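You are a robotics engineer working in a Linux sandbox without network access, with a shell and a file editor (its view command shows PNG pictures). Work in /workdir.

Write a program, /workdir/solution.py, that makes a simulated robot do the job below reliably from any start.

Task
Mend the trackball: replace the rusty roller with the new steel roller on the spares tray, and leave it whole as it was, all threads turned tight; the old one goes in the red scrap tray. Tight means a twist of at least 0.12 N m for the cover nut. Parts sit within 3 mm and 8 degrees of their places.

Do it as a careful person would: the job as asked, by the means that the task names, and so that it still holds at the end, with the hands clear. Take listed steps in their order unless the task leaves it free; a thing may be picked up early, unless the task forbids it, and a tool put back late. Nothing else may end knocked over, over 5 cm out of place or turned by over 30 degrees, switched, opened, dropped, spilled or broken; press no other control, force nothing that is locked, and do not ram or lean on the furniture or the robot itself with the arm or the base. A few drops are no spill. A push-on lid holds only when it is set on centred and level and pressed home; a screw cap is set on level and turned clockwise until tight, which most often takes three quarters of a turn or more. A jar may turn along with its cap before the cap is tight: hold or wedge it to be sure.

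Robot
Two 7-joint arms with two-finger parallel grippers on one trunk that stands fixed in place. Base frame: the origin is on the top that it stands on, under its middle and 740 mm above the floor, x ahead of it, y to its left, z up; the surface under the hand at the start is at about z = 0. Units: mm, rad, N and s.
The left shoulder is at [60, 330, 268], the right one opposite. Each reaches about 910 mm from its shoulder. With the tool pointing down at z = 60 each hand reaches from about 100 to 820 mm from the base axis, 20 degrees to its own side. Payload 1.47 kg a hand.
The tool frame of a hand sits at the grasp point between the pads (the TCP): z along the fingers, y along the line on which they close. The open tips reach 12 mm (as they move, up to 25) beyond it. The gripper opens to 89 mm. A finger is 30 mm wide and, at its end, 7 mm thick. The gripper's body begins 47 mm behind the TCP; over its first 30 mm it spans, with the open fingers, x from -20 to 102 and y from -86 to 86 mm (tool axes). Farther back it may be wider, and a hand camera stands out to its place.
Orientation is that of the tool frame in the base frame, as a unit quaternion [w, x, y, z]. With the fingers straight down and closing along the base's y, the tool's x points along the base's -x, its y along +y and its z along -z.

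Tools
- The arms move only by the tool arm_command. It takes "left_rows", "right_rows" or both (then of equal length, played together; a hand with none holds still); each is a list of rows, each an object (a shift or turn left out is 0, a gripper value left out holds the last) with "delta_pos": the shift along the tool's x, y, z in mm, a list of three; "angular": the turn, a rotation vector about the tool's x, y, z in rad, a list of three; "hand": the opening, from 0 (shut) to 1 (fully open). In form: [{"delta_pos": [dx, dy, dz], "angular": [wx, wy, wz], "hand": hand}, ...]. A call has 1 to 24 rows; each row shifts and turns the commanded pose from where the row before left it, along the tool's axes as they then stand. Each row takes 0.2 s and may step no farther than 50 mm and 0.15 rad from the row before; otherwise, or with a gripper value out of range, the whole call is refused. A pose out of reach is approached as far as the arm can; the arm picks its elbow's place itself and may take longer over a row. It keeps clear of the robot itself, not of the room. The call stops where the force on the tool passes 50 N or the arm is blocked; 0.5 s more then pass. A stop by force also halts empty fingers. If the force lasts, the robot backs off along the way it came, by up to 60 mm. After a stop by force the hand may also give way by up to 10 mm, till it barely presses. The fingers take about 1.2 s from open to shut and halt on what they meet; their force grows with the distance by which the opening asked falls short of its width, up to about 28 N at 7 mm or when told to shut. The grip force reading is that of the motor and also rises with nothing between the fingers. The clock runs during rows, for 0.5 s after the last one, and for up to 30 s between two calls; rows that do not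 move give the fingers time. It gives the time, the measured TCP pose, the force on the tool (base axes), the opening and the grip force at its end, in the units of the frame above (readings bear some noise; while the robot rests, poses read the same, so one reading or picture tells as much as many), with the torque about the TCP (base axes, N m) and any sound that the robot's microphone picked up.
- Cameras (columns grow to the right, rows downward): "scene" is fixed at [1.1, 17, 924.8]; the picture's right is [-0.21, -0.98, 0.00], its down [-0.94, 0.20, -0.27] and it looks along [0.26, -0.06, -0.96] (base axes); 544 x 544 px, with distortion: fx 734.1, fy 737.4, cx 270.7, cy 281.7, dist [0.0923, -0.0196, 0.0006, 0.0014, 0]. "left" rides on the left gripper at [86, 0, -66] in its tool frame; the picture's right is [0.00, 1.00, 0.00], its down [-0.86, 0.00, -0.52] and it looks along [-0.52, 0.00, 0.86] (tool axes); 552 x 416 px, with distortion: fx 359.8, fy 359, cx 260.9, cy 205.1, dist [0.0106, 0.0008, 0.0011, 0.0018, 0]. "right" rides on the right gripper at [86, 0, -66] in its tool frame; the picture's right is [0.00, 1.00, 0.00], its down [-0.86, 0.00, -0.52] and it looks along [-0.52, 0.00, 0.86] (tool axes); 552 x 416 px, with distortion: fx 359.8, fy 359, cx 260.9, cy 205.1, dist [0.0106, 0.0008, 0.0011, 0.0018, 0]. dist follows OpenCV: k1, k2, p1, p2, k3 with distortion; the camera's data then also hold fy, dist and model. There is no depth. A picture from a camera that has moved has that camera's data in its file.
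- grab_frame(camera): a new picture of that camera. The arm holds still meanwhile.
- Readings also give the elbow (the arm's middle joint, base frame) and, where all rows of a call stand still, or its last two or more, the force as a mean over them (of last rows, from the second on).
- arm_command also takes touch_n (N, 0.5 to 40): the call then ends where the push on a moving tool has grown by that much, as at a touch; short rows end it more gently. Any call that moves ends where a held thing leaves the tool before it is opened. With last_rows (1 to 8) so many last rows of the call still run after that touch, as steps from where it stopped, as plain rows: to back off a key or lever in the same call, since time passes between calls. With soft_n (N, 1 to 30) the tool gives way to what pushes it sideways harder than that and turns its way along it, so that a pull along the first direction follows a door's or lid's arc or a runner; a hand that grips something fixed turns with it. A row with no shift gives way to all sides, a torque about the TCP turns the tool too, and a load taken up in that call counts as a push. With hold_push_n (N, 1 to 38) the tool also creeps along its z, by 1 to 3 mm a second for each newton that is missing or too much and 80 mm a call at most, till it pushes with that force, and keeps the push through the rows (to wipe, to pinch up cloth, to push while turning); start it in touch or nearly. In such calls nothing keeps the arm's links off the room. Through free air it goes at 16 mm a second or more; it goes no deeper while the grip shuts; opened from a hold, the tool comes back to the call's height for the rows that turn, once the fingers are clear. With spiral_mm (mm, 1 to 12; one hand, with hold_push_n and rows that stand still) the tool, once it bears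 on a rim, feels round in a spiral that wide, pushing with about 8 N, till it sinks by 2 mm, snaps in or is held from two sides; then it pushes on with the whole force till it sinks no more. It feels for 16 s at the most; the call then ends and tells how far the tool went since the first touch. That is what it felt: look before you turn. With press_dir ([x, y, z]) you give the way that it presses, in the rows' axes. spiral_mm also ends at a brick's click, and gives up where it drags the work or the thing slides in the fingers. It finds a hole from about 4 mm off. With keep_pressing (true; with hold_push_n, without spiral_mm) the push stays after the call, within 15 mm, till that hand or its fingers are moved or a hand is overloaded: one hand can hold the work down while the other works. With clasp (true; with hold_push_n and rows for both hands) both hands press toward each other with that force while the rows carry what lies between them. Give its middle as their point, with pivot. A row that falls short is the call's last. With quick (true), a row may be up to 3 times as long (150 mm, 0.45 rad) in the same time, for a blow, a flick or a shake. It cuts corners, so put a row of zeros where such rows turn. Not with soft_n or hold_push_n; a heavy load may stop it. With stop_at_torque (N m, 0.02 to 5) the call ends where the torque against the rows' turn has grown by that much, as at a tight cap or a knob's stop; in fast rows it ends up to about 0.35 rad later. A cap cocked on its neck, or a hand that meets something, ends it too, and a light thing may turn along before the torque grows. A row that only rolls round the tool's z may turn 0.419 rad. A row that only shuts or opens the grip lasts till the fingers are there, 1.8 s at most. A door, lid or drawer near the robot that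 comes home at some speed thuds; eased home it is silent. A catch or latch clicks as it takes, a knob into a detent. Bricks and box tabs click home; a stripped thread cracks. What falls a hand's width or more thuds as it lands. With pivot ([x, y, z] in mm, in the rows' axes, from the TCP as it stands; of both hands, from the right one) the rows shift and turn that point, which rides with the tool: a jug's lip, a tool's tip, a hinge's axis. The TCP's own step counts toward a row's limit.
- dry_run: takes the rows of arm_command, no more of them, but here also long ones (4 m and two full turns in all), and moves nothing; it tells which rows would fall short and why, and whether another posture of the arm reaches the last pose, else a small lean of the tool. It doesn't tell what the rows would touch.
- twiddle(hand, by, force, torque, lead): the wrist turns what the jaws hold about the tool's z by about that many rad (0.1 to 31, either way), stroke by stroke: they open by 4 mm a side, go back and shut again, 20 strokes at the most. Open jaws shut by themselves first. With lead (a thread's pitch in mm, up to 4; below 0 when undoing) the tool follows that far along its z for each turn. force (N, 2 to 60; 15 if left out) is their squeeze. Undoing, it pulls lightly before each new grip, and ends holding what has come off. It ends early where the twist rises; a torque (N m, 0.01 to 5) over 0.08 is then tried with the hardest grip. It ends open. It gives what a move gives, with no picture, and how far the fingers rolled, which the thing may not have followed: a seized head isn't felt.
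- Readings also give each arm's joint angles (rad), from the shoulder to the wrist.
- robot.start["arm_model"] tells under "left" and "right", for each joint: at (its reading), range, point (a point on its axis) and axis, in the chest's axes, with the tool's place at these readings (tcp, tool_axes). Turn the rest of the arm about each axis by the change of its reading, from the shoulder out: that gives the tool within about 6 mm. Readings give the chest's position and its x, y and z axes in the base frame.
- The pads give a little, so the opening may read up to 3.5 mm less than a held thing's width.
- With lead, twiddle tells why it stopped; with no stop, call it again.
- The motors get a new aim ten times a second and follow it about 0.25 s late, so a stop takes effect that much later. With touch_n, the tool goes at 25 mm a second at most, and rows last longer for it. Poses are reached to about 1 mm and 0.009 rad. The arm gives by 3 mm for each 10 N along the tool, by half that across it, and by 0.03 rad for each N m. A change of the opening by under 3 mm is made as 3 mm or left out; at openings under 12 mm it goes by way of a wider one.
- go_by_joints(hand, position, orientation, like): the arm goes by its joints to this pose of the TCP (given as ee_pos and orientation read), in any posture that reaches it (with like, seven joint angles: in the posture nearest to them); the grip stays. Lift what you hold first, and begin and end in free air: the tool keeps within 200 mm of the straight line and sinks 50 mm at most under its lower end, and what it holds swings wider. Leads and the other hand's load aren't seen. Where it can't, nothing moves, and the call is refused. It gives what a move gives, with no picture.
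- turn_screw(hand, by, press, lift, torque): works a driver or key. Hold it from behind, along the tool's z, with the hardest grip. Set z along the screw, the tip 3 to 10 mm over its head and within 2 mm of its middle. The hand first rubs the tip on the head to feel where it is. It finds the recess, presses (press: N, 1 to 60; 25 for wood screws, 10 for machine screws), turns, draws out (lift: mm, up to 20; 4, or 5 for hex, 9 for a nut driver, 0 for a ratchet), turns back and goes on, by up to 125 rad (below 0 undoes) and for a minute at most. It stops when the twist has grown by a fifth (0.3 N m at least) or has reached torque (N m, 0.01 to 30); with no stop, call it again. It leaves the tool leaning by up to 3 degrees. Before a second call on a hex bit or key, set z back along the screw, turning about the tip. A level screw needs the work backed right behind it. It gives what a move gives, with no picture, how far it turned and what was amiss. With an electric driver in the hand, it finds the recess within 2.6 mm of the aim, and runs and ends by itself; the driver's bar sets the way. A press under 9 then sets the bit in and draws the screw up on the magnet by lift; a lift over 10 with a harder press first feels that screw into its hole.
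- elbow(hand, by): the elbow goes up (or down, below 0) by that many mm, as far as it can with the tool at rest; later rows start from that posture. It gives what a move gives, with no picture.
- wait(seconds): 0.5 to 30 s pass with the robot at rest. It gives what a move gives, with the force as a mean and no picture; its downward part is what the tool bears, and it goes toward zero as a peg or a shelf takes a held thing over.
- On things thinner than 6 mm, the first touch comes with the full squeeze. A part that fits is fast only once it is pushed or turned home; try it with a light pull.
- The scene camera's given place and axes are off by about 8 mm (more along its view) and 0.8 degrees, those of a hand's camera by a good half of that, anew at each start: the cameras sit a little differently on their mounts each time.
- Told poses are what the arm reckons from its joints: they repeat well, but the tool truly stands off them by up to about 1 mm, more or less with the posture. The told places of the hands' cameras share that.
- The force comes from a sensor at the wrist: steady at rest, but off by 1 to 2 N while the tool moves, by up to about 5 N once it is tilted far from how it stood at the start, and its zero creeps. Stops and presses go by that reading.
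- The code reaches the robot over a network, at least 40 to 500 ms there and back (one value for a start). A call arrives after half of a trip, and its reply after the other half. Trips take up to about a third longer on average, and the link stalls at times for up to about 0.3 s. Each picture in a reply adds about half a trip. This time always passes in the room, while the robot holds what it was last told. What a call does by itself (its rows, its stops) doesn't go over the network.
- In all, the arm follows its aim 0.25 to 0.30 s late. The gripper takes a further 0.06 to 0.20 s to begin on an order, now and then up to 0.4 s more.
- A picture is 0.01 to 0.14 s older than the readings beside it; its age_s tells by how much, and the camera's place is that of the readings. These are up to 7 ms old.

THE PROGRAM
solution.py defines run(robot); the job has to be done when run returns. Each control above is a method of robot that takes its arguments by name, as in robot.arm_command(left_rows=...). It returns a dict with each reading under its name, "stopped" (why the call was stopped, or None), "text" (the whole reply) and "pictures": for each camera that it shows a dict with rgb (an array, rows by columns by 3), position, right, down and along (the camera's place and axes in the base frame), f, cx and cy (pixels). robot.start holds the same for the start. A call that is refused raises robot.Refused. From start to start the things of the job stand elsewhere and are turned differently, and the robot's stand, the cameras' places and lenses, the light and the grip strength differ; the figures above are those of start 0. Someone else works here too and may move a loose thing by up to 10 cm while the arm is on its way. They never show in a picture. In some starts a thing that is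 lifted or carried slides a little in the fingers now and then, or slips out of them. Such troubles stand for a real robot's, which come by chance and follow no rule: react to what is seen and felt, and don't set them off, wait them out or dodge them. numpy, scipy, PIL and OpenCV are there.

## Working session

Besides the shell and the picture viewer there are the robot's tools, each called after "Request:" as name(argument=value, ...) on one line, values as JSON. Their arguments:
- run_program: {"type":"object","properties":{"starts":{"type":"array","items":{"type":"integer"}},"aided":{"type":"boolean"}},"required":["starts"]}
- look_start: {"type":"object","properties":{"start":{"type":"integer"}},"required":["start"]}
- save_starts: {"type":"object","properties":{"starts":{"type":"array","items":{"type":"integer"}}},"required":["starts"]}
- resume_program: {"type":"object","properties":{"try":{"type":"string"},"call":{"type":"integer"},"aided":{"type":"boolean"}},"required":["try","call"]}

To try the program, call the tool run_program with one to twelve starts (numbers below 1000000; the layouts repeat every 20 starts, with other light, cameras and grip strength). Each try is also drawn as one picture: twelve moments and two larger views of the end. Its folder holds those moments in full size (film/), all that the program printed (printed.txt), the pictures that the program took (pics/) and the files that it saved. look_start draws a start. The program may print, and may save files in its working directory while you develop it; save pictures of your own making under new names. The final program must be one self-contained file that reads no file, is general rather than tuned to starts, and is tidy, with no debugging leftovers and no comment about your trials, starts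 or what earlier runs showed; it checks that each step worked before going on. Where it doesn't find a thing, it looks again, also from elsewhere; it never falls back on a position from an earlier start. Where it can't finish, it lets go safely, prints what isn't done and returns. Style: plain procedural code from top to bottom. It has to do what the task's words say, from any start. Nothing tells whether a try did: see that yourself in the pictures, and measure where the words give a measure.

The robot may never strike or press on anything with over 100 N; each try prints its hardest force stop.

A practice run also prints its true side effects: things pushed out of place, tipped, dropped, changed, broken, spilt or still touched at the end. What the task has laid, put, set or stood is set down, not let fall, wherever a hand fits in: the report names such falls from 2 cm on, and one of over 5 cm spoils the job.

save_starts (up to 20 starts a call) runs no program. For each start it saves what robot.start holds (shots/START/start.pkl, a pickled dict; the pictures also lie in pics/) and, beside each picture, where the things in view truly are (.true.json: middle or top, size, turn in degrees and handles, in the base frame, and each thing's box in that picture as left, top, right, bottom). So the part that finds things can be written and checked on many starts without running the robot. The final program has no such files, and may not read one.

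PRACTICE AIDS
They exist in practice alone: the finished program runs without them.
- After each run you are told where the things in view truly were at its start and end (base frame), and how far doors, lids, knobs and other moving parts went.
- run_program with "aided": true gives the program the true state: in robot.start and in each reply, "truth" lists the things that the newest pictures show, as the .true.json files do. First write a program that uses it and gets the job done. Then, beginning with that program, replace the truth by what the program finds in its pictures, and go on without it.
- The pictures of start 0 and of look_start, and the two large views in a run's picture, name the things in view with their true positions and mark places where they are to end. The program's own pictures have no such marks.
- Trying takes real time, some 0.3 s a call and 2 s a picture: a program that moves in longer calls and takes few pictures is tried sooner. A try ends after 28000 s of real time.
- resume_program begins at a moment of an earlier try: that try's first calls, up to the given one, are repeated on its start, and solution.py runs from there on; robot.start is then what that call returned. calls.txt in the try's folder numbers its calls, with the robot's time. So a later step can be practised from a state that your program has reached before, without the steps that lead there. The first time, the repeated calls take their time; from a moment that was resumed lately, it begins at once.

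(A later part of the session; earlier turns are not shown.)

```bash
cd /workdir; ls; cat build.sh; wc -l src/*; cat src/a_head.py src/b_geom.py src/c_things.py
```

```text
build.sh
dev
old
pics
runs
shots
solution.py
src
src_v1
src_v2
src_v3
start0
#!/bin/bash
cd /workdir; cat src/[a-h]_*.py > solution.py
[ "$1" = final ] || cat dev/trace.py >> solution.py
python -c "import solution" && wc -l solution.py
   50 src/a_head.py
   59 src/b_geom.py
  110 src/c_things.py
  170 src/d_move.py
  103 src/e_see.py
  176 src/f_find.py
  269 src/g_handle.py
  336 src/h_task.py
 1273 total
"""Mend the trackball with the right arm: open it, swap the rusty roller, close it again.

A pose is [x, y, z, yaw, pitch, roll] in the base frame (mm, degrees). The hand's pose is that of
its TCP with x toward its camera and z back up the tool, so an upright hand has no pitch or roll.
Things are found by fitting their outlines to the pictures of the hand's camera.
"""
from types import SimpleNamespace

import cv2
import numpy as np
from scipy.optimize import least_squares
from scipy.spatial.transform import Rotation

FLIP = np.array([1.0, -1.0, -1.0])  # hand axes <-> tool axes
TIP = 24.4  # from the TCP to the shut fingertips
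SHOULDER = np.array([60.0, -330.0, 268.0])
HOME, HOME_JOINTS = [320, -110, 380, 40], [0.7, -0.4, 0, 2.0, 0, 1.5, 0]
MIDDLE = np.array([270.0, -70.0])  # well clear of the mast and of both arms' feet
CELL = 2  # of the chart of the mat
CHART = np.moveaxis(np.mgrid[0:560:CELL, -480:340:CELL, 0:1][..., 0], 0, -1).astype(float)
SWEEPS = ([[330, y, 320, 0, -20] for y in (130, -70, -270)],
          [[250, -400, 320, -30, -10], [330, -200, 320, 60, 0], [200, -170, 320, 70, -10],
           [250, 20, 320, 110, -20], [300, 200, 320, 60, -20], [330, 0, 320, -60, 0]])

THREAD_PITCH = 1.0
TIGHT = 0.12  # N m
SHAFT = 12  # a smaller gap means that the jaws are between a roller's flanges
TRIES = 6

MAT_RGB = np.array([0.79, 1.19, 1.02])
# Hues as (red share, blue share, tolerance).
GREEN, BOARD, RED = np.array([[0.255, 0.34, 0.05], [0.26, 0.31, 0.06], [0.58, 0.21, 0.17]])
YELLOW, RUST, STEEL = np.array([[0.47, 0.15, 0.1], [0.47, 0.22, 0.09], [0.325, 0.34, 0.045]])
CREAM, ANY = np.array([[0.34, 0.31, 0.05], [0.33, 0.33, 9.0]])

job = SimpleNamespace()


class Thing(SimpleNamespace):
    __eq__, __ne__ = object.__eq__, object.__ne__


class Trouble(Exception):
    """A step did not work out; it is tried again after a new look."""


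class OutOfReach(Trouble):
    """The arm has no way to a place."""


# ---------------------------------------------------------------- poses

def pose(*values):
    flat = np.hstack(values).astype(float)
    return np.pad(flat, (0, 6 - len(flat)))


def axes(poses):
    return Rotation.from_euler('ZYX', poses[..., 3:], degrees=True).as_matrix()


def pose_of(position, matrix):
    return pose(position, Rotation.from_matrix(matrix).as_euler('ZYX', degrees=True))


def compose(a, b):
    return pose_of(a[:3] + axes(a) @ b[:3], axes(a) @ axes(b))


def invert(a):
    return pose_of(-axes(a).T @ a[:3], axes(a).T)


def placed(poses, points):
    """Points of a body in the base frame, for one pose or for many."""
    return poses[..., None, :3] + points @ np.swapaxes(axes(poses), -1, -2)


def raised(a, by):
    return a + pose(0, 0, by)


def toward(degrees):
    angle = np.radians(degrees)
    return np.stack([np.cos(angle), np.sin(angle), 0 * angle], -1)


def wrap(degrees, period=360):
    return (degrees + period / 2) % period - period / 2


def bearing(a):
    return np.degrees(np.arctan2(a[..., 1] - SHOULDER[1], a[..., 0] - SHOULDER[0]))


def distance(a, b):
    return np.hypot(a[..., 0] - b[..., 0], a[..., 1] - b[..., 1])


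def grid(*ranges):
    """Every combination of the values in the ranges, as rows."""
    return np.reshape(np.meshgrid(*ranges, indexing='ij'), (len(ranges), -1)).T.astype(float)


def spread_out(spots, yaws):
    """Level poses with each of the yaws at each of the spots."""
    return np.column_stack([spots.repeat(len(yaws), 0), np.tile(grid(yaws, 0, 0), (len(spots), 1))])


# ---------------------------------------------------------------- the things
# A shape is a table of outline points: place, tangent, facing, hue within, and bulge. A point
# with a bulge stands for the silhouette of a round body of that radius. It is in sight when its
# facing is turned to the camera.

def outline(places, tangents, hue, facing=np.zeros(3), bulge=0.0):
    count = len(places)
    columns = [np.broadcast_to(c, (count, 3)) for c in (places, tangents, facing, hue)]
    return np.float32(np.column_stack(columns + [np.full(count, bulge)]))


def circle(centre, radius, hue, count=16):
    angles = np.arange(count) * 360 / count
    return outline(centre + radius * toward(angles), toward(angles + 90), hue, [0, 0, 1])


def rectangle(centre, length, width, hue, corner=2.0, count=8):
    sides = []
    for angle, out, half in ((0, length, width), (90, width, length),
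                             (180, length, width), (270, width, length)):
        along = np.linspace(-1, 1, count)[:, None] * (half / 2 - corner) * toward(angle + 90)
        sides.append(outline(centre + out / 2 * toward(angle) + along, toward(angle + 90), hue))
    return np.vstack(sides)


def sides(xs, radius, hue):
    """The two edges of a cylinder along x."""
    return np.vstack([outline(np.outer(xs, [1, 0, 0]), [way, 0, 0], hue, bulge=radius) for way in (-1, 1)])


def ring(x, radius, face=0):
    """A circle round x: a rim that shows from the side, or one on the face toward +x or -x."""
    spokes = toward(np.arange(12) * 30.0)[:, [2, 0, 1]]
    facing = [face, 0, 0] if face else spokes
    return outline(radius * spokes + [x, 0, 0], np.cross([1, 0, 0], spokes), ANY, facing)


def dumbbell(hue):
    """A roller along x: its shaft, its flanges and their faces."""
    return np.vstack([sides(np.linspace(-12, 12, 7), 4.6, hue), sides([-20, -17.5, 17.5, 20], 7.6, hue),
                      *(ring(x, 7.7) for x in (-21.6, -15.5, 15.5, 21.6)), ring(-22, 6.4, -1), ring(22, 6.4, 1)])


def open_case(side):
    """The case's rim, and the two circuit boards on one side of its floor."""
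    rim = [rectangle([0, 0, 34], 170, 120, CREAM, 12), rectangle([0, 0, 34], 164, 114, ANY, 12)]
    return np.vstack(rim + [rectangle([x, 34 * side, 8.5], 22, 28, BOARD, count=5) for x in (-58, 58)])


def form(shape, least, period, half, rest, top, handle=None, fallen=False, grounded=False):
    """One way in which a thing may lie.

    least: the lowest match at which it counts as seen; period: the yaw after which it looks the
    same (0 if round); half: half its footprint; rest: its z on the mat; top, handle: the heights
    of its top and of its grip over that z; grounded: whether it lies thus on the mat alone.
    """
    underside = grid(*(np.linspace(-h, h, int(h / 6) + 2) for h in half), -rest)
    return dict(shape=shape, least=least, period=period, half=np.array(half), rest=rest, top=top,
                handle=handle, fallen=fallen, grounded=grounded, underside=underside)


def make(name, usual, opening=None, widths=None, forms=({},)):
    """A thing of the job; opening and widths are the jaws' gap before and in the grip."""
    return Thing(name=name, opening=opening, widths=widths, forms=forms, **usual)


DOTS = grid((-64, 64), (-43, 43), 39)
STUDS = [pose(x, 0, 44) for x in (-68, 68)]
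BALL_SEAT = pose(0, 0, 41)
SEATS = [pose(23 * toward(yaw + 90)[:2], 22, yaw) for yaw in (0, 120, 240)]

NUT_FACE = np.vstack([circle([0, 0, 6], 9, STEEL, 24), circle([0, 0, 6], 3, ANY, 12)])
NUT_FOOT = np.vstack([circle([0, 0, 3], 9.3, STEEL, 24), circle([0, 0, 6], 4, ANY, 12)])
NUT_SIDE = np.vstack([sides(np.linspace(-2, 5, 5), 9.4, STEEL), sides([-5, -4], 6.2, STEEL),
                      ring(6, 9.4), ring(-3, 9.4), ring(-6, 6.2), ring(6, 3, 1), ring(-6, 3, -1)])
STANDING = form(NUT_FACE, 0.45, 0, (9, 9), 6, 6, 1.3)
ON_ITS_HEAD = form(NUT_FOOT, 0.5, 0, (9, 9), 6, 6, 2.5, fallen=True)
ON_ITS_SIDE = form(NUT_SIDE, 0.28, 360, (6, 9), 9.2, 9, -1, fallen=True, grounded=True)
SPHERE = outline(np.zeros((32, 3)), toward(np.arange(32) * 11.25), YELLOW, bulge=25.1)

CASE = make('case', form(open_case(1), 0.33, 360, (85, 60), 0, 44, grounded=True))
TRAY = make('scrap tray', form(rectangle([0, 0, 24], 110, 90, RED, 10), 0.45, 180, (55, 45), 0, 24, grounded=True))
COVER = make('cover', form(np.vstack([circle(dot, 10, RED) for dot in DOTS]), 0.45, 180, (85, 60), -34, 38, 43),
             75, (53, 61))
BALL = make('ball', form(SPHERE, 0.4, 0, (25, 25), 25.5, 25.5, -5), 71, (46, 54))
NUTS = [make('nut', STANDING, 29, (16.5, 21.5), (STANDING, ON_ITS_HEAD, ON_ITS_SIDE)) for _ in STUDS]
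OLD = make('rusty roller', form(dumbbell(RUST), 0.25, 180, (22, 8), 8, 8, 0), 23, (7, 17.5))
NEW = make('steel roller', form(dumbbell(STEEL), 0.3, 180, (22, 8), 8, 8, 0), 23, (7, 17.5))
THINGS = [CASE, TRAY, COVER, BALL, *NUTS, OLD, NEW]


def note(thing, where):
    """Note where a thing is; what is on it has moved along with it."""
    for other in THINGS:
        if other.on is thing:
            note(other, compose(where, compose(invert(thing.pose), other.pose)))
    thing.pose, thing.sure = where, True


def skyline(points, but=None, margin=10):
    """The height of the known things at or near these points."""
    height = np.zeros(points.shape[:-1])
    for thing in THINGS:
        if thing.pose is not None and thing is not but and thing is not job.held:
            within = (points - thing.pose[:3]) @ axes(pose(0, 0, 0, thing.pose[3]))
            over = (np.abs(within[..., :2]) < thing.half + margin).all(-1)
            height = np.maximum(height, over * (thing.pose[2] + thing.top))
    return height
```

```bash
cd /workdir; cat src/d_move.py src/e_see.py
```

```text
# ---------------------------------------------------------------- moving

def hand():
    """The measured pose of the hand, with its yaw counted as the wrist is wound."""
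    w, x, y, z = job.now['right_orientation']
    now = pose_of(job.now['right_ee_pos'], Rotation.from_quat([x, y, z, w]).as_matrix() * FLIP)
    wound = bearing(now) - np.degrees(job.now['right_joint angles'][6])
    now[3] = wound + wrap(now[3] - wound)
    return now


def gap():
    return job.now['right_finger_gap']


def tip_reach():
    """How far the fingertips stand beyond the TCP at the present opening."""
    return np.interp(gap(), [27, 40, 61, 71, 89], [26, 25.1, 21.8, 19, 13])


def play(rows, **options):
    """Run rows and tell whether they were stopped."""
    for first in range(0, len(rows), 24):
        job.now = job.robot.arm_command(right_rows=rows[first:first + 24], **options)
        if job.now['stopped']:
            return True
    return False


def steps(path, step, turn):
    """Poses along a path, at most step mm and turn degrees apart."""
    poses = [path[0]]
    for a, b in zip(path, path[1:]):
        count = max(np.linalg.norm(b[:3] - a[:3]) / step, np.abs(b[3:] - a[3:]).sum() / turn)
        if count > 1e-6:
            poses.extend(np.linspace(a, b, int(np.ceil(count)) + 1)[1:])
    return np.array(poses)


def rows_along(path, step, turn=8.0):
    poses = steps(path, step, turn)
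    return [dict(delta_pos=(FLIP * (axes(a).T @ (b[:3] - a[:3]))).tolist(),
                 angular=(FLIP * Rotation.from_matrix(axes(a).T @ axes(b)).as_rotvec()).tolist())
            for a, b in zip(poses, poses[1:])]


def move(goal, step=20, **options):
    """Go straight to a pose near by."""
    now = hand()
    goal = pose(goal[:3], now[3] + wrap(goal[3] - now[3]), goal[4:])
    return play(rows_along([now, goal], step) or [{}], **options)


def jaws(opening):
    play([dict(hand=min(1.0, opening / 89))])


def hand_points(loaded=True):
    """Points on the outside of the fingers, the gripper, its camera, the wrist and the load."""
    half = gap() / 2
    fingers = [[x, side * (half + out), z] for x in (-15, 15) for side in (-1, 1)
               for out, z in ((7, -25), (16, 0), (32, 25))]
    body = [[x, side * (half + 42), z] for x in (-22, 30) for side in (-1, 1) for z in (47, 110)]
    camera = [[x, y, z] for x in (65, 104) for y in (-25, 25) for z in (47, 95)]
    wrist = [toward(a) * 55 + [0, 0, z] for a in np.arange(0, 360, 45) for z in (170, 250, 310)]
    load = placed(job.grasp, job.held.underside).tolist() if job.held and loaded else []
    return np.array(fingers + body + camera + wrist + load, float)


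def headroom(points):
    """The distance of points from the tall things: the leaflet, the mast and the arms' feet."""
    z = points[..., 2]
    edge, slant, middle = job.leaflet
    ahead = edge + slant * points[..., 1] + 0.36 * np.minimum(z, 265) - points[..., 0]
    ahead = np.maximum(ahead, np.abs(points[..., 1] - middle) - 240)
    mast = distance(points, np.zeros(2)) - np.where(z < 200, 62, 40)
    feet = np.hypot(points[..., 0] - SHOULDER[0], np.abs(points[..., 1]) + SHOULDER[1])
    feet = np.maximum(feet - np.where(z < 20, 66, 58), z - 340)
    return np.minimum(np.maximum(ahead, z - 265), np.minimum(mast, feet))


def wrist_room(poses):
    """How far the arm is from being folded shut at these poses (mm at the wrist)."""
    up = axes(poses)[..., 2]
    arm = poses[..., :3] + 247 * up - SHOULDER
    along = (arm * up).sum(-1)
    across = np.linalg.norm(arm - along[..., None] * up, axis=-1)
    return np.hypot(along, across - 76) - 140


def leeway_at(poses):
    """How far the arm is from its limits, and the hand and its load from tall things (mm or degrees)."""
    wound = np.abs(wrap(poses[..., 3] - bearing(poses)))
    return np.min([headroom(placed(poses, hand_points())).min(-1) - 6, wrist_room(poses),
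                   150 - wound, bearing(poses) + 45], axis=0)


def fits(poses):
    return leeway_at(poses) > 0


def clearance(poses):
    """How far the hand is above its travelling height; with a load that is kept low."""
    points = placed(poses, hand_points())
    return (points[..., 2] - np.maximum(skyline(points), 26 if job.held else 70)).min(-1) - 4


def hovering(goal):
    return raised(goal, max(0, 0.1 - clearance(goal)))


def route(goal):
    """The lowest clear path up, across and down to a goal, or None."""
    now = hand()
    goal = pose(goal[:3], bearing(goal) + wrap(goal[3] - bearing(goal)), goal[4:])
    least = min(0, leeway_at(now)) - 2
    for z in (*range(50, 140, 6), 200, 320):
        start, end = (raised(p, max(0, z - p[2])) for p in (hovering(now), goal))
        middle = pose(MIDDLE, max(start[2], end[2]))
        ways = ([], [pose(middle[:3], (start[3] + end[3]) / 2)],
                [pose(middle[:3], start[3]), pose(middle[:3], end[3])])
        for vias in ways if z > 125 else ways[:1]:
            across = steps([start, *vias, end], 8, 8)
            if leeway_at(across).min() > least and clearance(across).min() > 0:
                return [now, start, *vias, end, goal]
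    return None


def in_reach(path):
    return 'short' not in job.robot.dry_run(right_rows=rows_along(path, 400, 60) or [{}])['text']


def go_by_joints(side, goal, joints):
    x, y, z, w = Rotation.from_matrix(axes(goal) * FLIP).as_quat()
    job.now = job.robot.go_by_joints(hand=side, position=goal[:3].tolist(), orientation=[w, x, y, z], like=joints)


def park_arms():
    """Fold the left arm away, its elbow kept off the side wall, and bring the right one over the work."""
    roll = float(np.copysign(2.5, job.now['left_joint angles'][6]))
    go_by_joints('left', pose(460, 200, 430, np.degrees(roll)), [0, -0.15, 0.28, 1.6, 0, 1.67, roll])
    go_by_joints('left', pose(276, 330, 509, np.degrees(roll)), [-0.3, -0.65, 0.13, 1.75, 0.1, 2.04, roll])
    if job.now['left_ee_pos'][1] < 180:
        raise Trouble('the left arm is in the way')
    go_by_joints('right', pose(HOME), HOME_JOINTS)


def unwind():
    """Bring the arm back to its usual posture, high over the work, if its shoulder has wound up."""
    if abs(job.now['right_joint angles'][2]) > 1.1:
        play(rows_along(route(pose(HOME)) or [hand()], 45))
        if hand()[2] > 250:
            go_by_joints('right', pose(HOME), HOME_JOINTS)


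def travel(goals):
    """Go to hover over the first of the goals that can be reached, and return that goal."""
    if not job.held:
        unwind()
    for goal in goals:
        hover = hovering(goal)
        path = route(hover) if fits(np.array([goal, hover])).all() else None
        if path and in_reach(path + [raised(path[-1], goal[2] - hover[2])]):
            step = 15 if job.held else 45
            if play(rows_along(path[:2], step) + [{}] + rows_along(path[1:], step) + [{}]):
                raise Trouble('the arm was stopped on its way')
            return goal
    raise OutOfReach('there is no way for the arm to get there')


# ---------------------------------------------------------------- seeing

def look():
    """A new picture, undistorted and smoothed, with where it was taken and what the hand hides."""
    shot = job.robot.grab_frame(camera='right')['pictures']['right']
    lens = np.array([[shot['f'], 0, shot['cx']], [0, shot['fy'], shot['cy']], [0, 0, 1]])
    turn = np.array([shot['right'], shot['down'], shot['along']]).T
    rgb = cv2.undistort(shot['rgb'].astype(np.float32) + 6, lens, np.array(shot['dist']))
    seen = cv2.erode((rgb.min(-1) > 5).astype(np.float32), np.ones((3, 3)))
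    if job.mount is None:
        mat = rgb[rgb[..., 1] > 1.15 * rgb[..., 0]]
        job.balance = np.float32(MAT_RGB / np.median(mat / mat.mean(-1, keepdims=True), 0))
        job.mount = pose((shot['position'] - hand()[:3]) @ turn)
    view = SimpleNamespace(rgb=np.dstack([cv2.GaussianBlur(rgb, (0, 0), 0.8) * job.balance, seen]),
                           lens=lens, anchor=pose_of(hand()[:3], turn), clear=seen.copy())
    finger = np.array([[x, gap() / 2 + out, z] for x in (-16, 16)
                       for out, z in ((0, -tip_reach()), (9, -tip_reach()), (0, 40), (26, 40))])
    bodies = [finger, finger * [1, -1, 1]]
    if job.held:
        top = job.held.underside * [1, 1, 0] + [0, 0, job.held.top]
        bodies.append(placed(job.grasp, np.vstack([job.held.underside, top])))
    for body in bodies:
        corners = np.int32(pixels(view, in_camera(view, placed(hand(), body))))
        cv2.fillConvexPoly(view.clear, cv2.convexHull(corners), 0)
    return view


def camera(view):
    return compose(view.anchor, job.mount)


def in_camera(view, points):
    return (points - camera(view)[:3]) @ axes(camera(view))


def pixels(view, points):
    return (points / np.maximum(points[..., 2:], 1)) @ view.lens[:2].T


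def sample(image, places):
    return cv2.remap(image, np.float32(places), None, cv2.INTER_LINEAR)


def likeness(rgb, colour):
    """How near colours are to a hue, from 0 to 1; colour is (red share, blue share, tolerance)."""
    share = rgb[..., [0, 2]] / (rgb[..., :3].sum(-1, keepdims=True) + 1)
    return 1 / (1 + (((share - colour[..., :2]) ** 2).sum(-1) / colour[..., 2] ** 2) ** 2)


def contrast(one, other):
    """The difference between colours, with less weight on mere brightness."""
    step = one[..., :3] - other[..., :3]
    step -= 0.6 * step.mean(-1, keepdims=True)
    return np.linalg.norm(step, axis=-1) / (one[..., 1] + other[..., 1] + 60)


def match(shape, views, poses, reach, masked=True, strict=False):
    """How well a shape's outline lies on edges in the views, from 0 to 1, for each pose.

    A strict match counts faint edges too, but only those that run along the outline.
    """
    total, counted = 0, 0
    for view in views:
        turn = np.float32(np.swapaxes(axes(poses), 1, 2) @ axes(camera(view)))
        places = np.float32(in_camera(view, poses[:, None, :3])) + shape[:, :3] @ turn
        outward = np.cross(places, shape[:, 3:6] @ turn)
        outward /= np.linalg.norm(outward, axis=-1, keepdims=True) + 1e-6
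        away = np.linalg.norm(places, axis=-1, keepdims=True)
        bulge = shape[:, 12:] * (1 + (shape[:, 12:] / away) ** 2 / 2)
        across = np.maximum(reach, away / view.lens[0, 0])
        inner, outer = (pixels(view, places + outward * (bulge + side * across)) for side in (-1, 1))
        within, without = sample(view.rgb, inner), sample(view.rgb, outer)
        facing = (places * (shape[:, 6:9] @ turn)).sum(-1) <= 0
        sighted = within[..., 3] * without[..., 3] * facing
        if masked:
            sighted *= sample(view.clear, outer)
        edge = contrast(within, without)
        worth = edge / (edge + 0.08)
        if strict:
            along = (outer - inner)[..., ::-1] * [1, -1]
            skew = contrast(*(sample(view.rgb, (inner + outer + side * along) / 2) for side in (-1, 1)))
            worth = (edge - skew) / (edge + skew + 0.02)
        total += (worth * sighted * (0.25 + 0.75 * likeness(within, shape[:, 9:12]))).sum(1)
        counted += (0.7 * sighted + 0.3 * facing).sum(1)
    return total / (counted + 1e-6)


def settle(shape, views, start, spread, masked=True):
    """The best pose of a shape within about spread of a start (in its own axes), and its match."""
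    chance = np.random.default_rng(0)
    scale = np.diag(pose(spread) + 1e-3)
    scale[:3, :3] = scale[:3, :3] @ axes(start).T
    mean, scatter = np.zeros(6), np.eye(6)
    for reach in np.geomspace(np.clip(spread[0] / 2, 1, 4), 0.15, 14):
        tries = chance.multivariate_normal(mean, scatter, 400)
        worth = match(shape, views, start + tries @ scale, reach, masked)
        best = tries[np.argsort(0.002 * (tries ** 2).sum(1) - worth)[:40]]
        scatter = 0.3 * scatter + 0.7 * (best - mean).T @ (best - mean) / 40
        mean = best.mean(0)
    found = start + mean @ scale
    return found, match(shape, views, found[None], 0.7, masked, strict=True)[0]
```

```bash
cd /workdir; cat src/f_find.py src/h_task.py
```

```text
# ---------------------------------------------------------------- finding

def chart(views):
    """Chart the bare mat and the leaflet's lower edge, each spot from its steepest view."""
    steepest, mat = np.zeros((2, *CHART.shape[:2]), np.float32)
    for view in views:
        places, ray = pixels(view, in_camera(view, CHART)), camera(view)[:3] - CHART
        steep = (sample(view.clear, places) > 0.99) * ray[..., 2] / np.linalg.norm(ray, axis=-1)
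        mat = np.where(steep > steepest, likeness(sample(view.rgb, places), GREEN), mat)
        steepest = np.maximum(steep, steepest)
    x, y = CHART[..., 0], CHART[..., 1]
    layers = np.float32(np.dstack([mat, (steepest > 0) * (1 - mat)]))
    lines = []
    for slant in np.arange(-0.25, 0.25, 0.01):
        sheared = sample(layers, np.dstack([y - y.min(), x + slant * y]) / CELL)
        border = (sheared[:-3, :, 0] * sheared[3:, :, 1]).sum(1) * (x[:-3, 0] > 250)
        row = border[:-8].argmax()
        middle = y[0, np.convolve(sheared[row + 8, :, 1], np.ones(420 // CELL), 'same').argmax()]
        lines.append((border[row], x[row + 1, 0], slant, middle))
    job.mat, job.leaflet = np.uint8(mat > 0.4), max(lines)[1:]


def survey(sweep=SWEEPS[0]):
    jaws(89)
    views = []
    for stand in sweep:
        travel([pose(stand), pose(stand[:3], bearing(pose(stand)), -20)])
        views.append(look())
    if sweep is SWEEPS[0]:
        chart(views)
    return views


def viewpoint(target, heading, pitch, away):
    """The hand pose that has a target in the upper middle of the picture, so many mm away."""
    return compose(pose(target[:3], heading, pitch), pose(0.47 * away - 86, 0, 0.883 * away - 66))


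def close_views(thing, where, sides=(50, -50)):
    jaws(89)
    target, near = raised(where, thing.top), 170 if thing.half[0] < 40 else 230
    views = []
    for side in sides:
        travel(viewpoint(target, bearing(target) + side * share, pitch, away)
               for away in (near, near + 50, near + 120) for pitch in (0, -15, 15, 30)
               for share in (1, 0.7, 1.3, 0.4))
        views.append(look())
    return views


def rivals(thing):
    """The poses of the other things that look like this one."""
    if thing is NEW and job.seat is not None:
        return [compose(CASE.pose, seat) for seat in job.good_seats]
    return [other.pose for other in THINGS
            if other is not thing and other.name == thing.name and other.sure]


def odds(thing, poses):
    """A thing is less likely to lie on another one, or where it could not be made out before."""
    doubted = np.any([distance(poses, doubt) < 30 for doubt in thing.doubts], axis=0)
    return np.where(skyline(poses[..., :3], thing) > 0, 0.75, 1) * np.where(doubted, 0.4, 1)


def leeway(thing, shift, deep=False):
    """A spread for settling a thing; where depth can be told, also in height and tilt."""
    turn = np.degrees(shift / thing.half[0]) if thing.period else 0
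    return [shift, shift, 4 * deep, turn, 2 * turn * deep, 2 * turn * (deep and thing is COVER)]


def search(thing, views, centre, radius, heights):
    """Likely poses of a thing within a radius of a centre, with their matches, the best first."""
    step = np.clip(thing.half.min() / 3, 4, 8)
    span = step * np.arange(-(radius // step), radius // step + 1)
    spots = grid(centre[0] + span, centre[1] + span, heights)
    places = pixels(views[0], in_camera(views[0], spots + [0, 0, thing.top]))
    spots = spots[(np.abs(places / (276, 208) - 1) < 1.1).all(1) & (bearing(spots) > -45)]
    spots = spots[headroom(np.linspace(spots * [1, 1, 0], camera(views[0])[:3], 16)).min(0) > 0]
    for rival in rivals(thing):
        spots = spots[distance(spots, rival) > 10]
    yaws = centre[3] + np.arange(0, max(thing.period, 1), np.degrees(step / thing.half[0]))
    poses = spread_out(spots, yaws)
    for shape, keep in ((thing.shape[::5], 3000), (thing.shape, 1000)):
        if len(poses):
            worth = [match(shape, views, poses[i:i + 3000], step / 2) for i in range(0, len(poses), 3000)]
            poses = poses[np.argsort(-np.concatenate(worth) * odds(thing, poses))[:keep]]
    spread = leeway(thing, step / 1.5, len(views) > 1 and not thing.grounded)
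    found = []
    while len(poses) and len(found) < 6:
        found.append(settle(thing.shape, views, poses[0], spread))
        poses = poses[np.linalg.norm(poses[:, :3] - poses[0, :3], axis=1) > 12]
    found = [f for f in found if all(distance(f[0], rival) > 8 for rival in rivals(thing))]
    return sorted(found, key=lambda f: -f[1])


def sight(thing, view):
    """Tell whether a thing, or some of it, shows about where it was, and note exactly where."""
    where, worth = settle(thing.shape, [view], thing.pose, leeway(thing, 2))
    if worth > 0.75 * thing.least:
        note(thing, where)
    return worth > 0.75 * thing.least


def each_form(thing):
    for option in thing.forms:
        vars(thing).update(option)
        yield option


def examine(thing, guess):
    """Look at a place from two sides; tell whether the thing is there, and note how it lies."""
    try:
        views = close_views(thing, guess)
    except OutOfReach:
        return False
    lifts = np.arange(0, 46, 5)
    found = [(worth, where, option) for option in each_form(thing)
             for where, worth in search(thing, views, guess, 25, thing.rest + lifts[:1 if thing.grounded else None])
             if worth > thing.least and abs(where[4]) < 50]
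    if not found:
        return False
    _, where, option = max(found, key=lambda f: f[0])
    vars(thing).update(option)
    if thing.period == 180 and thing.pose is not None and abs(wrap(where[3] - thing.pose[3])) > 90:
        where = compose(where, pose(0, 0, 0, 180))
    note(thing, where)
    return True


def guesses(thing, views):
    """The most likely places of a thing in some views of the table."""
    lift = 34 if thing is COVER and CASE.on is COVER else 0
    found = [(worth / thing.least, where) for _ in each_form(thing) for view in views
             for where, worth in search(thing, [view], pose(MIDDLE), 450, thing.rest + lift)]
    places = []
    for worth, where in sorted(found, key=lambda f: -f[0] * odds(thing, f[1])):
        if worth > 0.6 and all(distance(where, p) > 20 for p in places):
            places.append(where)
    return places[:4]


def find(thing):
    """Look for a thing where it was last seen, and then all over the table."""
    if thing.pose is not None and odds(thing, thing.pose) > 0.5 and examine(thing, thing.pose):
        return
    for sweep in SWEEPS:
        if any(examine(thing, guess) for guess in guesses(thing, survey(sweep))):
            return
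    thing.doubts = []
    raise Trouble(f'the {thing.name} is nowhere to be seen')


def calibrate(views, start):
    """Fit the camera's mount and the closed cover's pose to the cover's dots in many views."""
    sightings = []
    for view in views:
        rough = settle(COVER.shape, [view], start, [8, 8, 6, 4, 1, 1])[0]
        where, worth = settle(COVER.shape, [view], rough, [1, 1, 1, 0.5, 0.5, 0.5])
        dots = pixels(view, in_camera(view, placed(where, DOTS)))
        clear = sample(view.clear, dots[None])[0] > 0.99
        if worth > 0.55 and clear.sum() >= 3:
            sightings.append((view, DOTS[clear], dots[clear]))
    told = job.mount

    def misfit(x):
        job.mount = x[:6]
        dots = [pixels(view, in_camera(view, placed(pose(x[6:]), points))) - seen
                for view, points, seen in sightings]
        return np.hstack([d.ravel() for d in dots] + [x[8], (x[:6] - told) * np.repeat([0.03, 0.3], 3)])

    fit = least_squares(misfit, np.hstack([told, start[:4]]), loss='soft_l1', f_scale=0.5)
    good = len(sightings) >= 4 and np.abs(fit.fun).max() < 3
    job.mount = fit.x[:6] if good else told
    return pose(fit.x[6:8], 0, fit.x[9]) if good else None


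# ---------------------------------------------------------------- the nuts

def twist(degrees, per_row, **options):
    """Turn the hand anticlockwise about its axis, following the thread; tell whether it stopped."""
    count = int(np.ceil(abs(degrees) / per_row))
    row = dict(angular=[0, 0, -np.radians(degrees) / count],
               delta_pos=[0, 0, -THREAD_PITCH * degrees / 360 / count])
    return play([row] * count, **options)


def stroke_at(stud):
    """The first heading and the length of the longest anticlockwise stroke over a stud."""
    headings = bearing(stud) + np.arange(-145, 146, 5)
    free = headings[fits(grid(*stud[:2], 66, headings, 0, 0)) & fits(grid(*stud[:2], 105, headings, 0, 0))]
    run = max(np.split(free, np.flatnonzero(np.diff(free) > 6) + 1), key=len)
    stroke = min(270, (len(run) - 1) // 9 * 45)
    return (run.mean() - stroke / 2, stroke) if stroke > 0 else (0, 0)


def over_stud(nut, end):
    """The hand pose on a nut at the start (0) or the end (1) of an anticlockwise stroke."""
    stud = compose(CASE.pose, nut.stud)
    first, stroke = stroke_at(stud)
    if stroke < 90:
        raise Trouble('there is no room to turn the nut')
    return pose(stud[:2], stud[2] + nut.handle + 21 + THREAD_PITCH * nut.undone / 360, first + end * stroke)


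def pinch(nut, goal):
    """Shut the jaws on a nut that is on its stud."""
    if sink(goal) < 3.5:
        jaws(0)
        if nut.widths[0] < gap() < nut.widths[1]:
            return
    nut.sure = COVER.sure = False
    raise Trouble('the grip on the nut missed')


def threaded():
    """Pull lightly at the nut in the hand and tell whether its thread holds it."""
    here = hand()
    held = move(raised(here, 6), 1, touch_n=3) and gap() > NUTS[0].widths[0]
    if held:
        move(here)
    return held


def on_stud(nut):
    """Tell whether a nut is on its stud, after a new look if that is in doubt."""
    if not nut.sure:
        find(nut)
    stud = compose(CASE.pose, nut.stud)
    return distance(nut.pose, stud) < 3 and nut.pose[2] < stud[2] + 8


def take_nut_off(nut):
    make_room()
    if not on_stud(nut):
        if skyline(nut.pose[:3], nut) > 0:
            take(nut)
            put_aside()
        return
    goal = approach(COVER, lambda: [over_stud(nut, 0)], nut.opening)
    stroke = stroke_at(goal)[1]
    for _ in range(10 * 360 // stroke):
        pinch(nut, goal)
        twist(stroke, 23)
        if not threaded():
            job.held, job.grasp, nut.on = nut, pose(0, 0, -nut.handle - 21), None
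            put_aside()
            return
        nut.undone += stroke
        goal = raised(goal, THREAD_PITCH * stroke / 360)
        jaws(27)
        twist(-stroke, 23)
    raise Trouble('the nut does not come off')


def start_nut(nut):
    """Set a nut on its stud and give it its first turn."""
    take_square(nut)
    approach(COVER, lambda: [over_stud(nut, 1)])
    stud = compose(CASE.pose, nut.stud)
    goal = pose(stud[:3], hand()[3])
    goal[:3] += [0, 0, 5.6] - axes(goal) @ job.grasp[:3]
    seat(goal, 2.5)
    play([{}] * 4, hold_push_n=3)
    turned = min(180, stroke_at(stud)[1])
    twist(-turned, 15, hold_push_n=3, pivot=(FLIP * job.grasp[:3]).tolist())
    if not threaded():
        raise Trouble('the nut did not catch its thread')
    nut.undone = min(nut.undone, 5 * 360) - turned
    let_go()
    nut.pose, nut.on = raised(stud, 5), CASE


def torque():
    return job.now['right_wrist_torque'][2]


def firm_up(idle):
    """Turn the gripped nut on in small steps; return the twist that it was twice seen to bear."""
    felt = [0, 0]
    while len(felt) < 22 and sorted(felt)[-2] < 1.8 * TIGHT:
        twist(-3.5, 4)
        felt.append(torque() - idle)
    return sorted(felt)[-2]


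def tighten(nut):
    """Run a nut down its stud, stroke by stroke, and make it tight."""
    goal = approach(COVER, lambda: [over_stud(nut, 1)], nut.opening)
    stroke = stroke_at(goal)[1]
    snug = False
    for _ in range(12 * 360 // stroke):
        idle = torque()
        pinch(nut, goal)
        before = hand()[3]
        if snug and firm_up(idle) > 1.25 * TIGHT:
            return let_go()
        if snug:
            snug = False
        elif nut.undone > stroke + 90:
            twist(-stroke, 23)
        else:
            snug = twist(-stroke, 7, stop_at_torque=TIGHT)
        turned = before - hand()[3]
        goal = raised(goal, -THREAD_PITCH * min(turned, nut.undone) / 360)
        nut.undone = max(0, nut.undone - turned)
        jaws(27)
        twist(turned, 23)
    raise Trouble('the nut does not get tight')


def put_nut_on(nut):
    make_room()
    if not on_stud(nut):
        start_nut(nut)
    tighten(nut)
    nut.pose = compose(CASE.pose, nut.stud)
    if not is_down(pose(nut.pose[:2], nut.pose[2] + nut.top, hand()[3])):
        take_nut_off(nut)
        raise Trouble('the nut got tight before it was down on the cover')


# ---------------------------------------------------------------- the job

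def get_bearings():
    """Find the closed trackball, set the camera's mount right by it, and find the rest."""
    CASE.on = COVER
    for sweep in SWEEPS:
        views = survey(sweep)
        for guess in guesses(COVER, views)[:2]:
            where = calibrate(views + close_views(COVER, guess, (110, 35, -35, -110)), guess)
            if where is None:
                continue
            for part, place in ((CASE, pose(0)), (COVER, pose(0)), (BALL, BALL_SEAT), *zip(NUTS, STUDS)):
                part.pose, part.sure, part.on = compose(where, place), True, CASE
            CASE.on, COVER.on = COVER, None
            if sweep is SWEEPS[0]:
                chart(views)
            for other in (TRAY, NEW):
                if not any(examine(other, guess) for guess in guesses(other, views)):
                    find(other)
            return
    raise Trouble('the trackball is nowhere to be seen')


def shift_trackball(shift):
    """Ease the covered trackball off the mat by its collar and set it down a little way off."""
    grip(COVER)
    before = hand()
    after = before + pose(shift)
    play(rows_along([before, raised(before, 5), raised(after, 5), after], 2), touch_n=25)
    moved = pose(hand()[:2] - before[:2])
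    if gap() > COVER.widths[0]:
        note(COVER, COVER.pose + moved)
    let_go()
    find(COVER)


def make_room():
    """If the hand cannot turn over both nuts, shift the trackball by the least that lets it."""
    def roomy(shift, spare, stroke):
        studs = [compose(CASE.pose + pose(shift), stud) for stud in STUDS]
        return all(wrist_room(pose(stud[:2], 66)) > spare and stroke_at(stud)[1] >= stroke for stud in studs)

    if not COVER.sure:
        find(COVER)
    jaws(NUTS[0].opening)
    if roomy([0, 0], 4, 90):
        return
    own = np.abs((CHART - CASE.pose[:3]) @ axes(CASE.pose))[..., :2] < CASE.half + 22
    bare = (job.mat | own.all(-1)) * (headroom(CHART) > 10)
    shifts = grid(np.arange(-150, 151, 6), np.arange(-150, 151, 6))
    for shift in shifts[np.argsort(np.hypot(*shifts.T))]:
        swept = placed(np.linspace(CASE.pose, CASE.pose + pose(shift), 8), CASE.underside)
        if on_chart(bare, swept).min() > 0.5 and roomy(shift, 12, 135):
            job.home = CASE.pose if job.home is None else job.home
            return shift_trackball(shift)
    raise Trouble('the nuts cannot be brought within reach')


def put_trackball_back():
    if job.home is not None and distance(job.home, CASE.pose) > 6:
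        shift_trackball(job.home[:2] - CASE.pose[:2])
        if distance(job.home, CASE.pose) > 6:
            raise Trouble('the trackball is not back in its place')


def take_cover_off():
    survey()
    if not COVER.sure:
        find(COVER)
    if CASE.on is COVER or COVER.pose[2] > COVER.rest + 4:
        take(COVER)
        put_aside()
        COVER.sure = examine(COVER, COVER.pose)
    views = close_views(CASE, CASE.pose)
    fitted = [(*settle(open_case(side), views, CASE.pose, leeway(CASE, 2)), side) for side in (1, -1)]
    where, worth, job.side = max(fitted, key=lambda f: f[1])
    CASE.shape, CASE.sure = open_case(job.side), False
    if worth < CASE.least:
        find(CASE)
        raise Trouble('the open case is not where it was')
    note(CASE, where)


def take_ball_out():
    places = [pose(0, 0, 70, yaw) for yaw in range(0, 360, 45)]
    bring(BALL, COVER, places, 4, lambda: lies_at(BALL, compose(COVER.pose, places[0]), 8))


def find_rusty_roller():
    if not CASE.sure:
        find(CASE)
    views = close_views(CASE, raised(CASE.pose, -20))
    CASE.sure = sight(CASE, views[0])
    seats = [compose(pose(0, 0, 0, 90 - 90 * job.side), place) for place in SEATS]
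    rust = [settle(OLD.shape, views, compose(CASE.pose, place), leeway(OLD, 1)) for place in seats]
    worst = int(np.argmax([worth for _, worth in rust]))
    if not CASE.sure or rust[worst][1] < OLD.least:
        raise Trouble('no rusty roller is to be seen in the case')
    job.seat, job.good_seats = seats.pop(worst), seats
    OLD.pose, OLD.sure, OLD.on = rust[worst][0], True, CASE


def scrap_old_roller():
    def scrapped():
        within = np.abs(compose(invert(TRAY.pose), OLD.pose)[:3])
        return OLD.sure and (within < [*TRAY.half - 8, 18]).all()

    places = [pose(x, 0, 12.4, yaw) for x in (0, 15, -15) for yaw in range(0, 360, 30)]
    bring(OLD, TRAY, places, 5, scrapped)


def fit_new_roller():
    def seated():
        if not lies_at(NEW, compose(CASE.pose, job.seat), 8, 18):
            return False
        across = [job.seat + pose(0, 0, 5 + TIP, turn) for turn in (90, -90)]
        goal = approach(CASE, lambda: [compose(CASE.pose, place) for place in across], 1)
        NEW.sure = is_down(raised(goal, -TIP))
        return NEW.sure

    bring(NEW, CASE, [job.seat + pose(0, 0, 0, turn) for turn in (0, 180)], 10.5, seated)
    NEW.pose = compose(CASE.pose, job.seat)


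def put_ball_in():
    places = [BALL_SEAT + pose(0, 0, 0, yaw) for yaw in range(0, 360, 45)]
    bring(BALL, CASE, places, 4, lambda: lies_at(BALL, compose(CASE.pose, BALL_SEAT), 3))


def put_cover_on():
    if not COVER.sure:
        find(COVER)
    if not lies_at(COVER, CASE.pose, 2.5, 1.5):
        if COVER.pose[2] > COVER.rest + 4:
            take(COVER)
            put_aside()
        find(CASE)
        take_square(COVER)
        travel(holding([CASE.pose]))
        refit(look())
        seat(holding([CASE.pose])[0], 2.5)
        let_go()
        COVER.sure = examine(COVER, CASE.pose)
        if not lies_at(COVER, CASE.pose, 2.5, 1.5):
            raise Trouble('the cover does not lie as it should')
    CASE.on = COVER


def empty_hand():
    """Set down what is still held, note what is lost, and rise clear."""
    if job.held and gap() > job.held.widths[0]:
        put_aside()
    elif job.held:
        job.held.pose = pose(hand()[:2], job.held.rest, job.held.pose[3])
        job.held.sure, job.held = False, None
    let_go()


def attempt(step, *arguments):
    for _ in range(TRIES):
        try:
            empty_hand()
            step(*arguments)
            return True
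        except (Trouble, job.robot.Refused) as trouble:
            print(f'{step.__name__}: {trouble}')
    return False


def run(robot):
    job.robot, job.now = robot, robot.start
    job.mount = job.held = job.seat = job.home = None
    job.leaflet = 340, 0, -70
    for thing in THINGS:
        thing.pose, thing.on, thing.sure, thing.misses, thing.doubts = None, None, False, 0, []
    for nut, stud in zip(NUTS, STUDS):
        nut.stud, nut.undone = stud, 0
    plan = [(park_arms,), (get_bearings,), *((take_nut_off, nut) for nut in NUTS), (take_cover_off,),
            (take_ball_out,), (find_rusty_roller,), (scrap_old_roller,), (fit_new_roller,),
            (put_ball_in,), (put_cover_on,), *((put_nut_on, nut) for nut in NUTS), (put_trackball_back,)]
    while plan and attempt(*plan[0]):
        plan.pop(0)
    if not attempt(empty_hand):
        move(pose(hand()[:2], 0, hand()[3:]), 3, touch_n=3)
        job.held = None
        let_go()
    move(raised(hand(), 30))
    if plan:
        print('Not done:', ', '.join(step[0].__name__.replace('_', ' ') for step in plan))
    else:
        print('The trackball is mended.')
```

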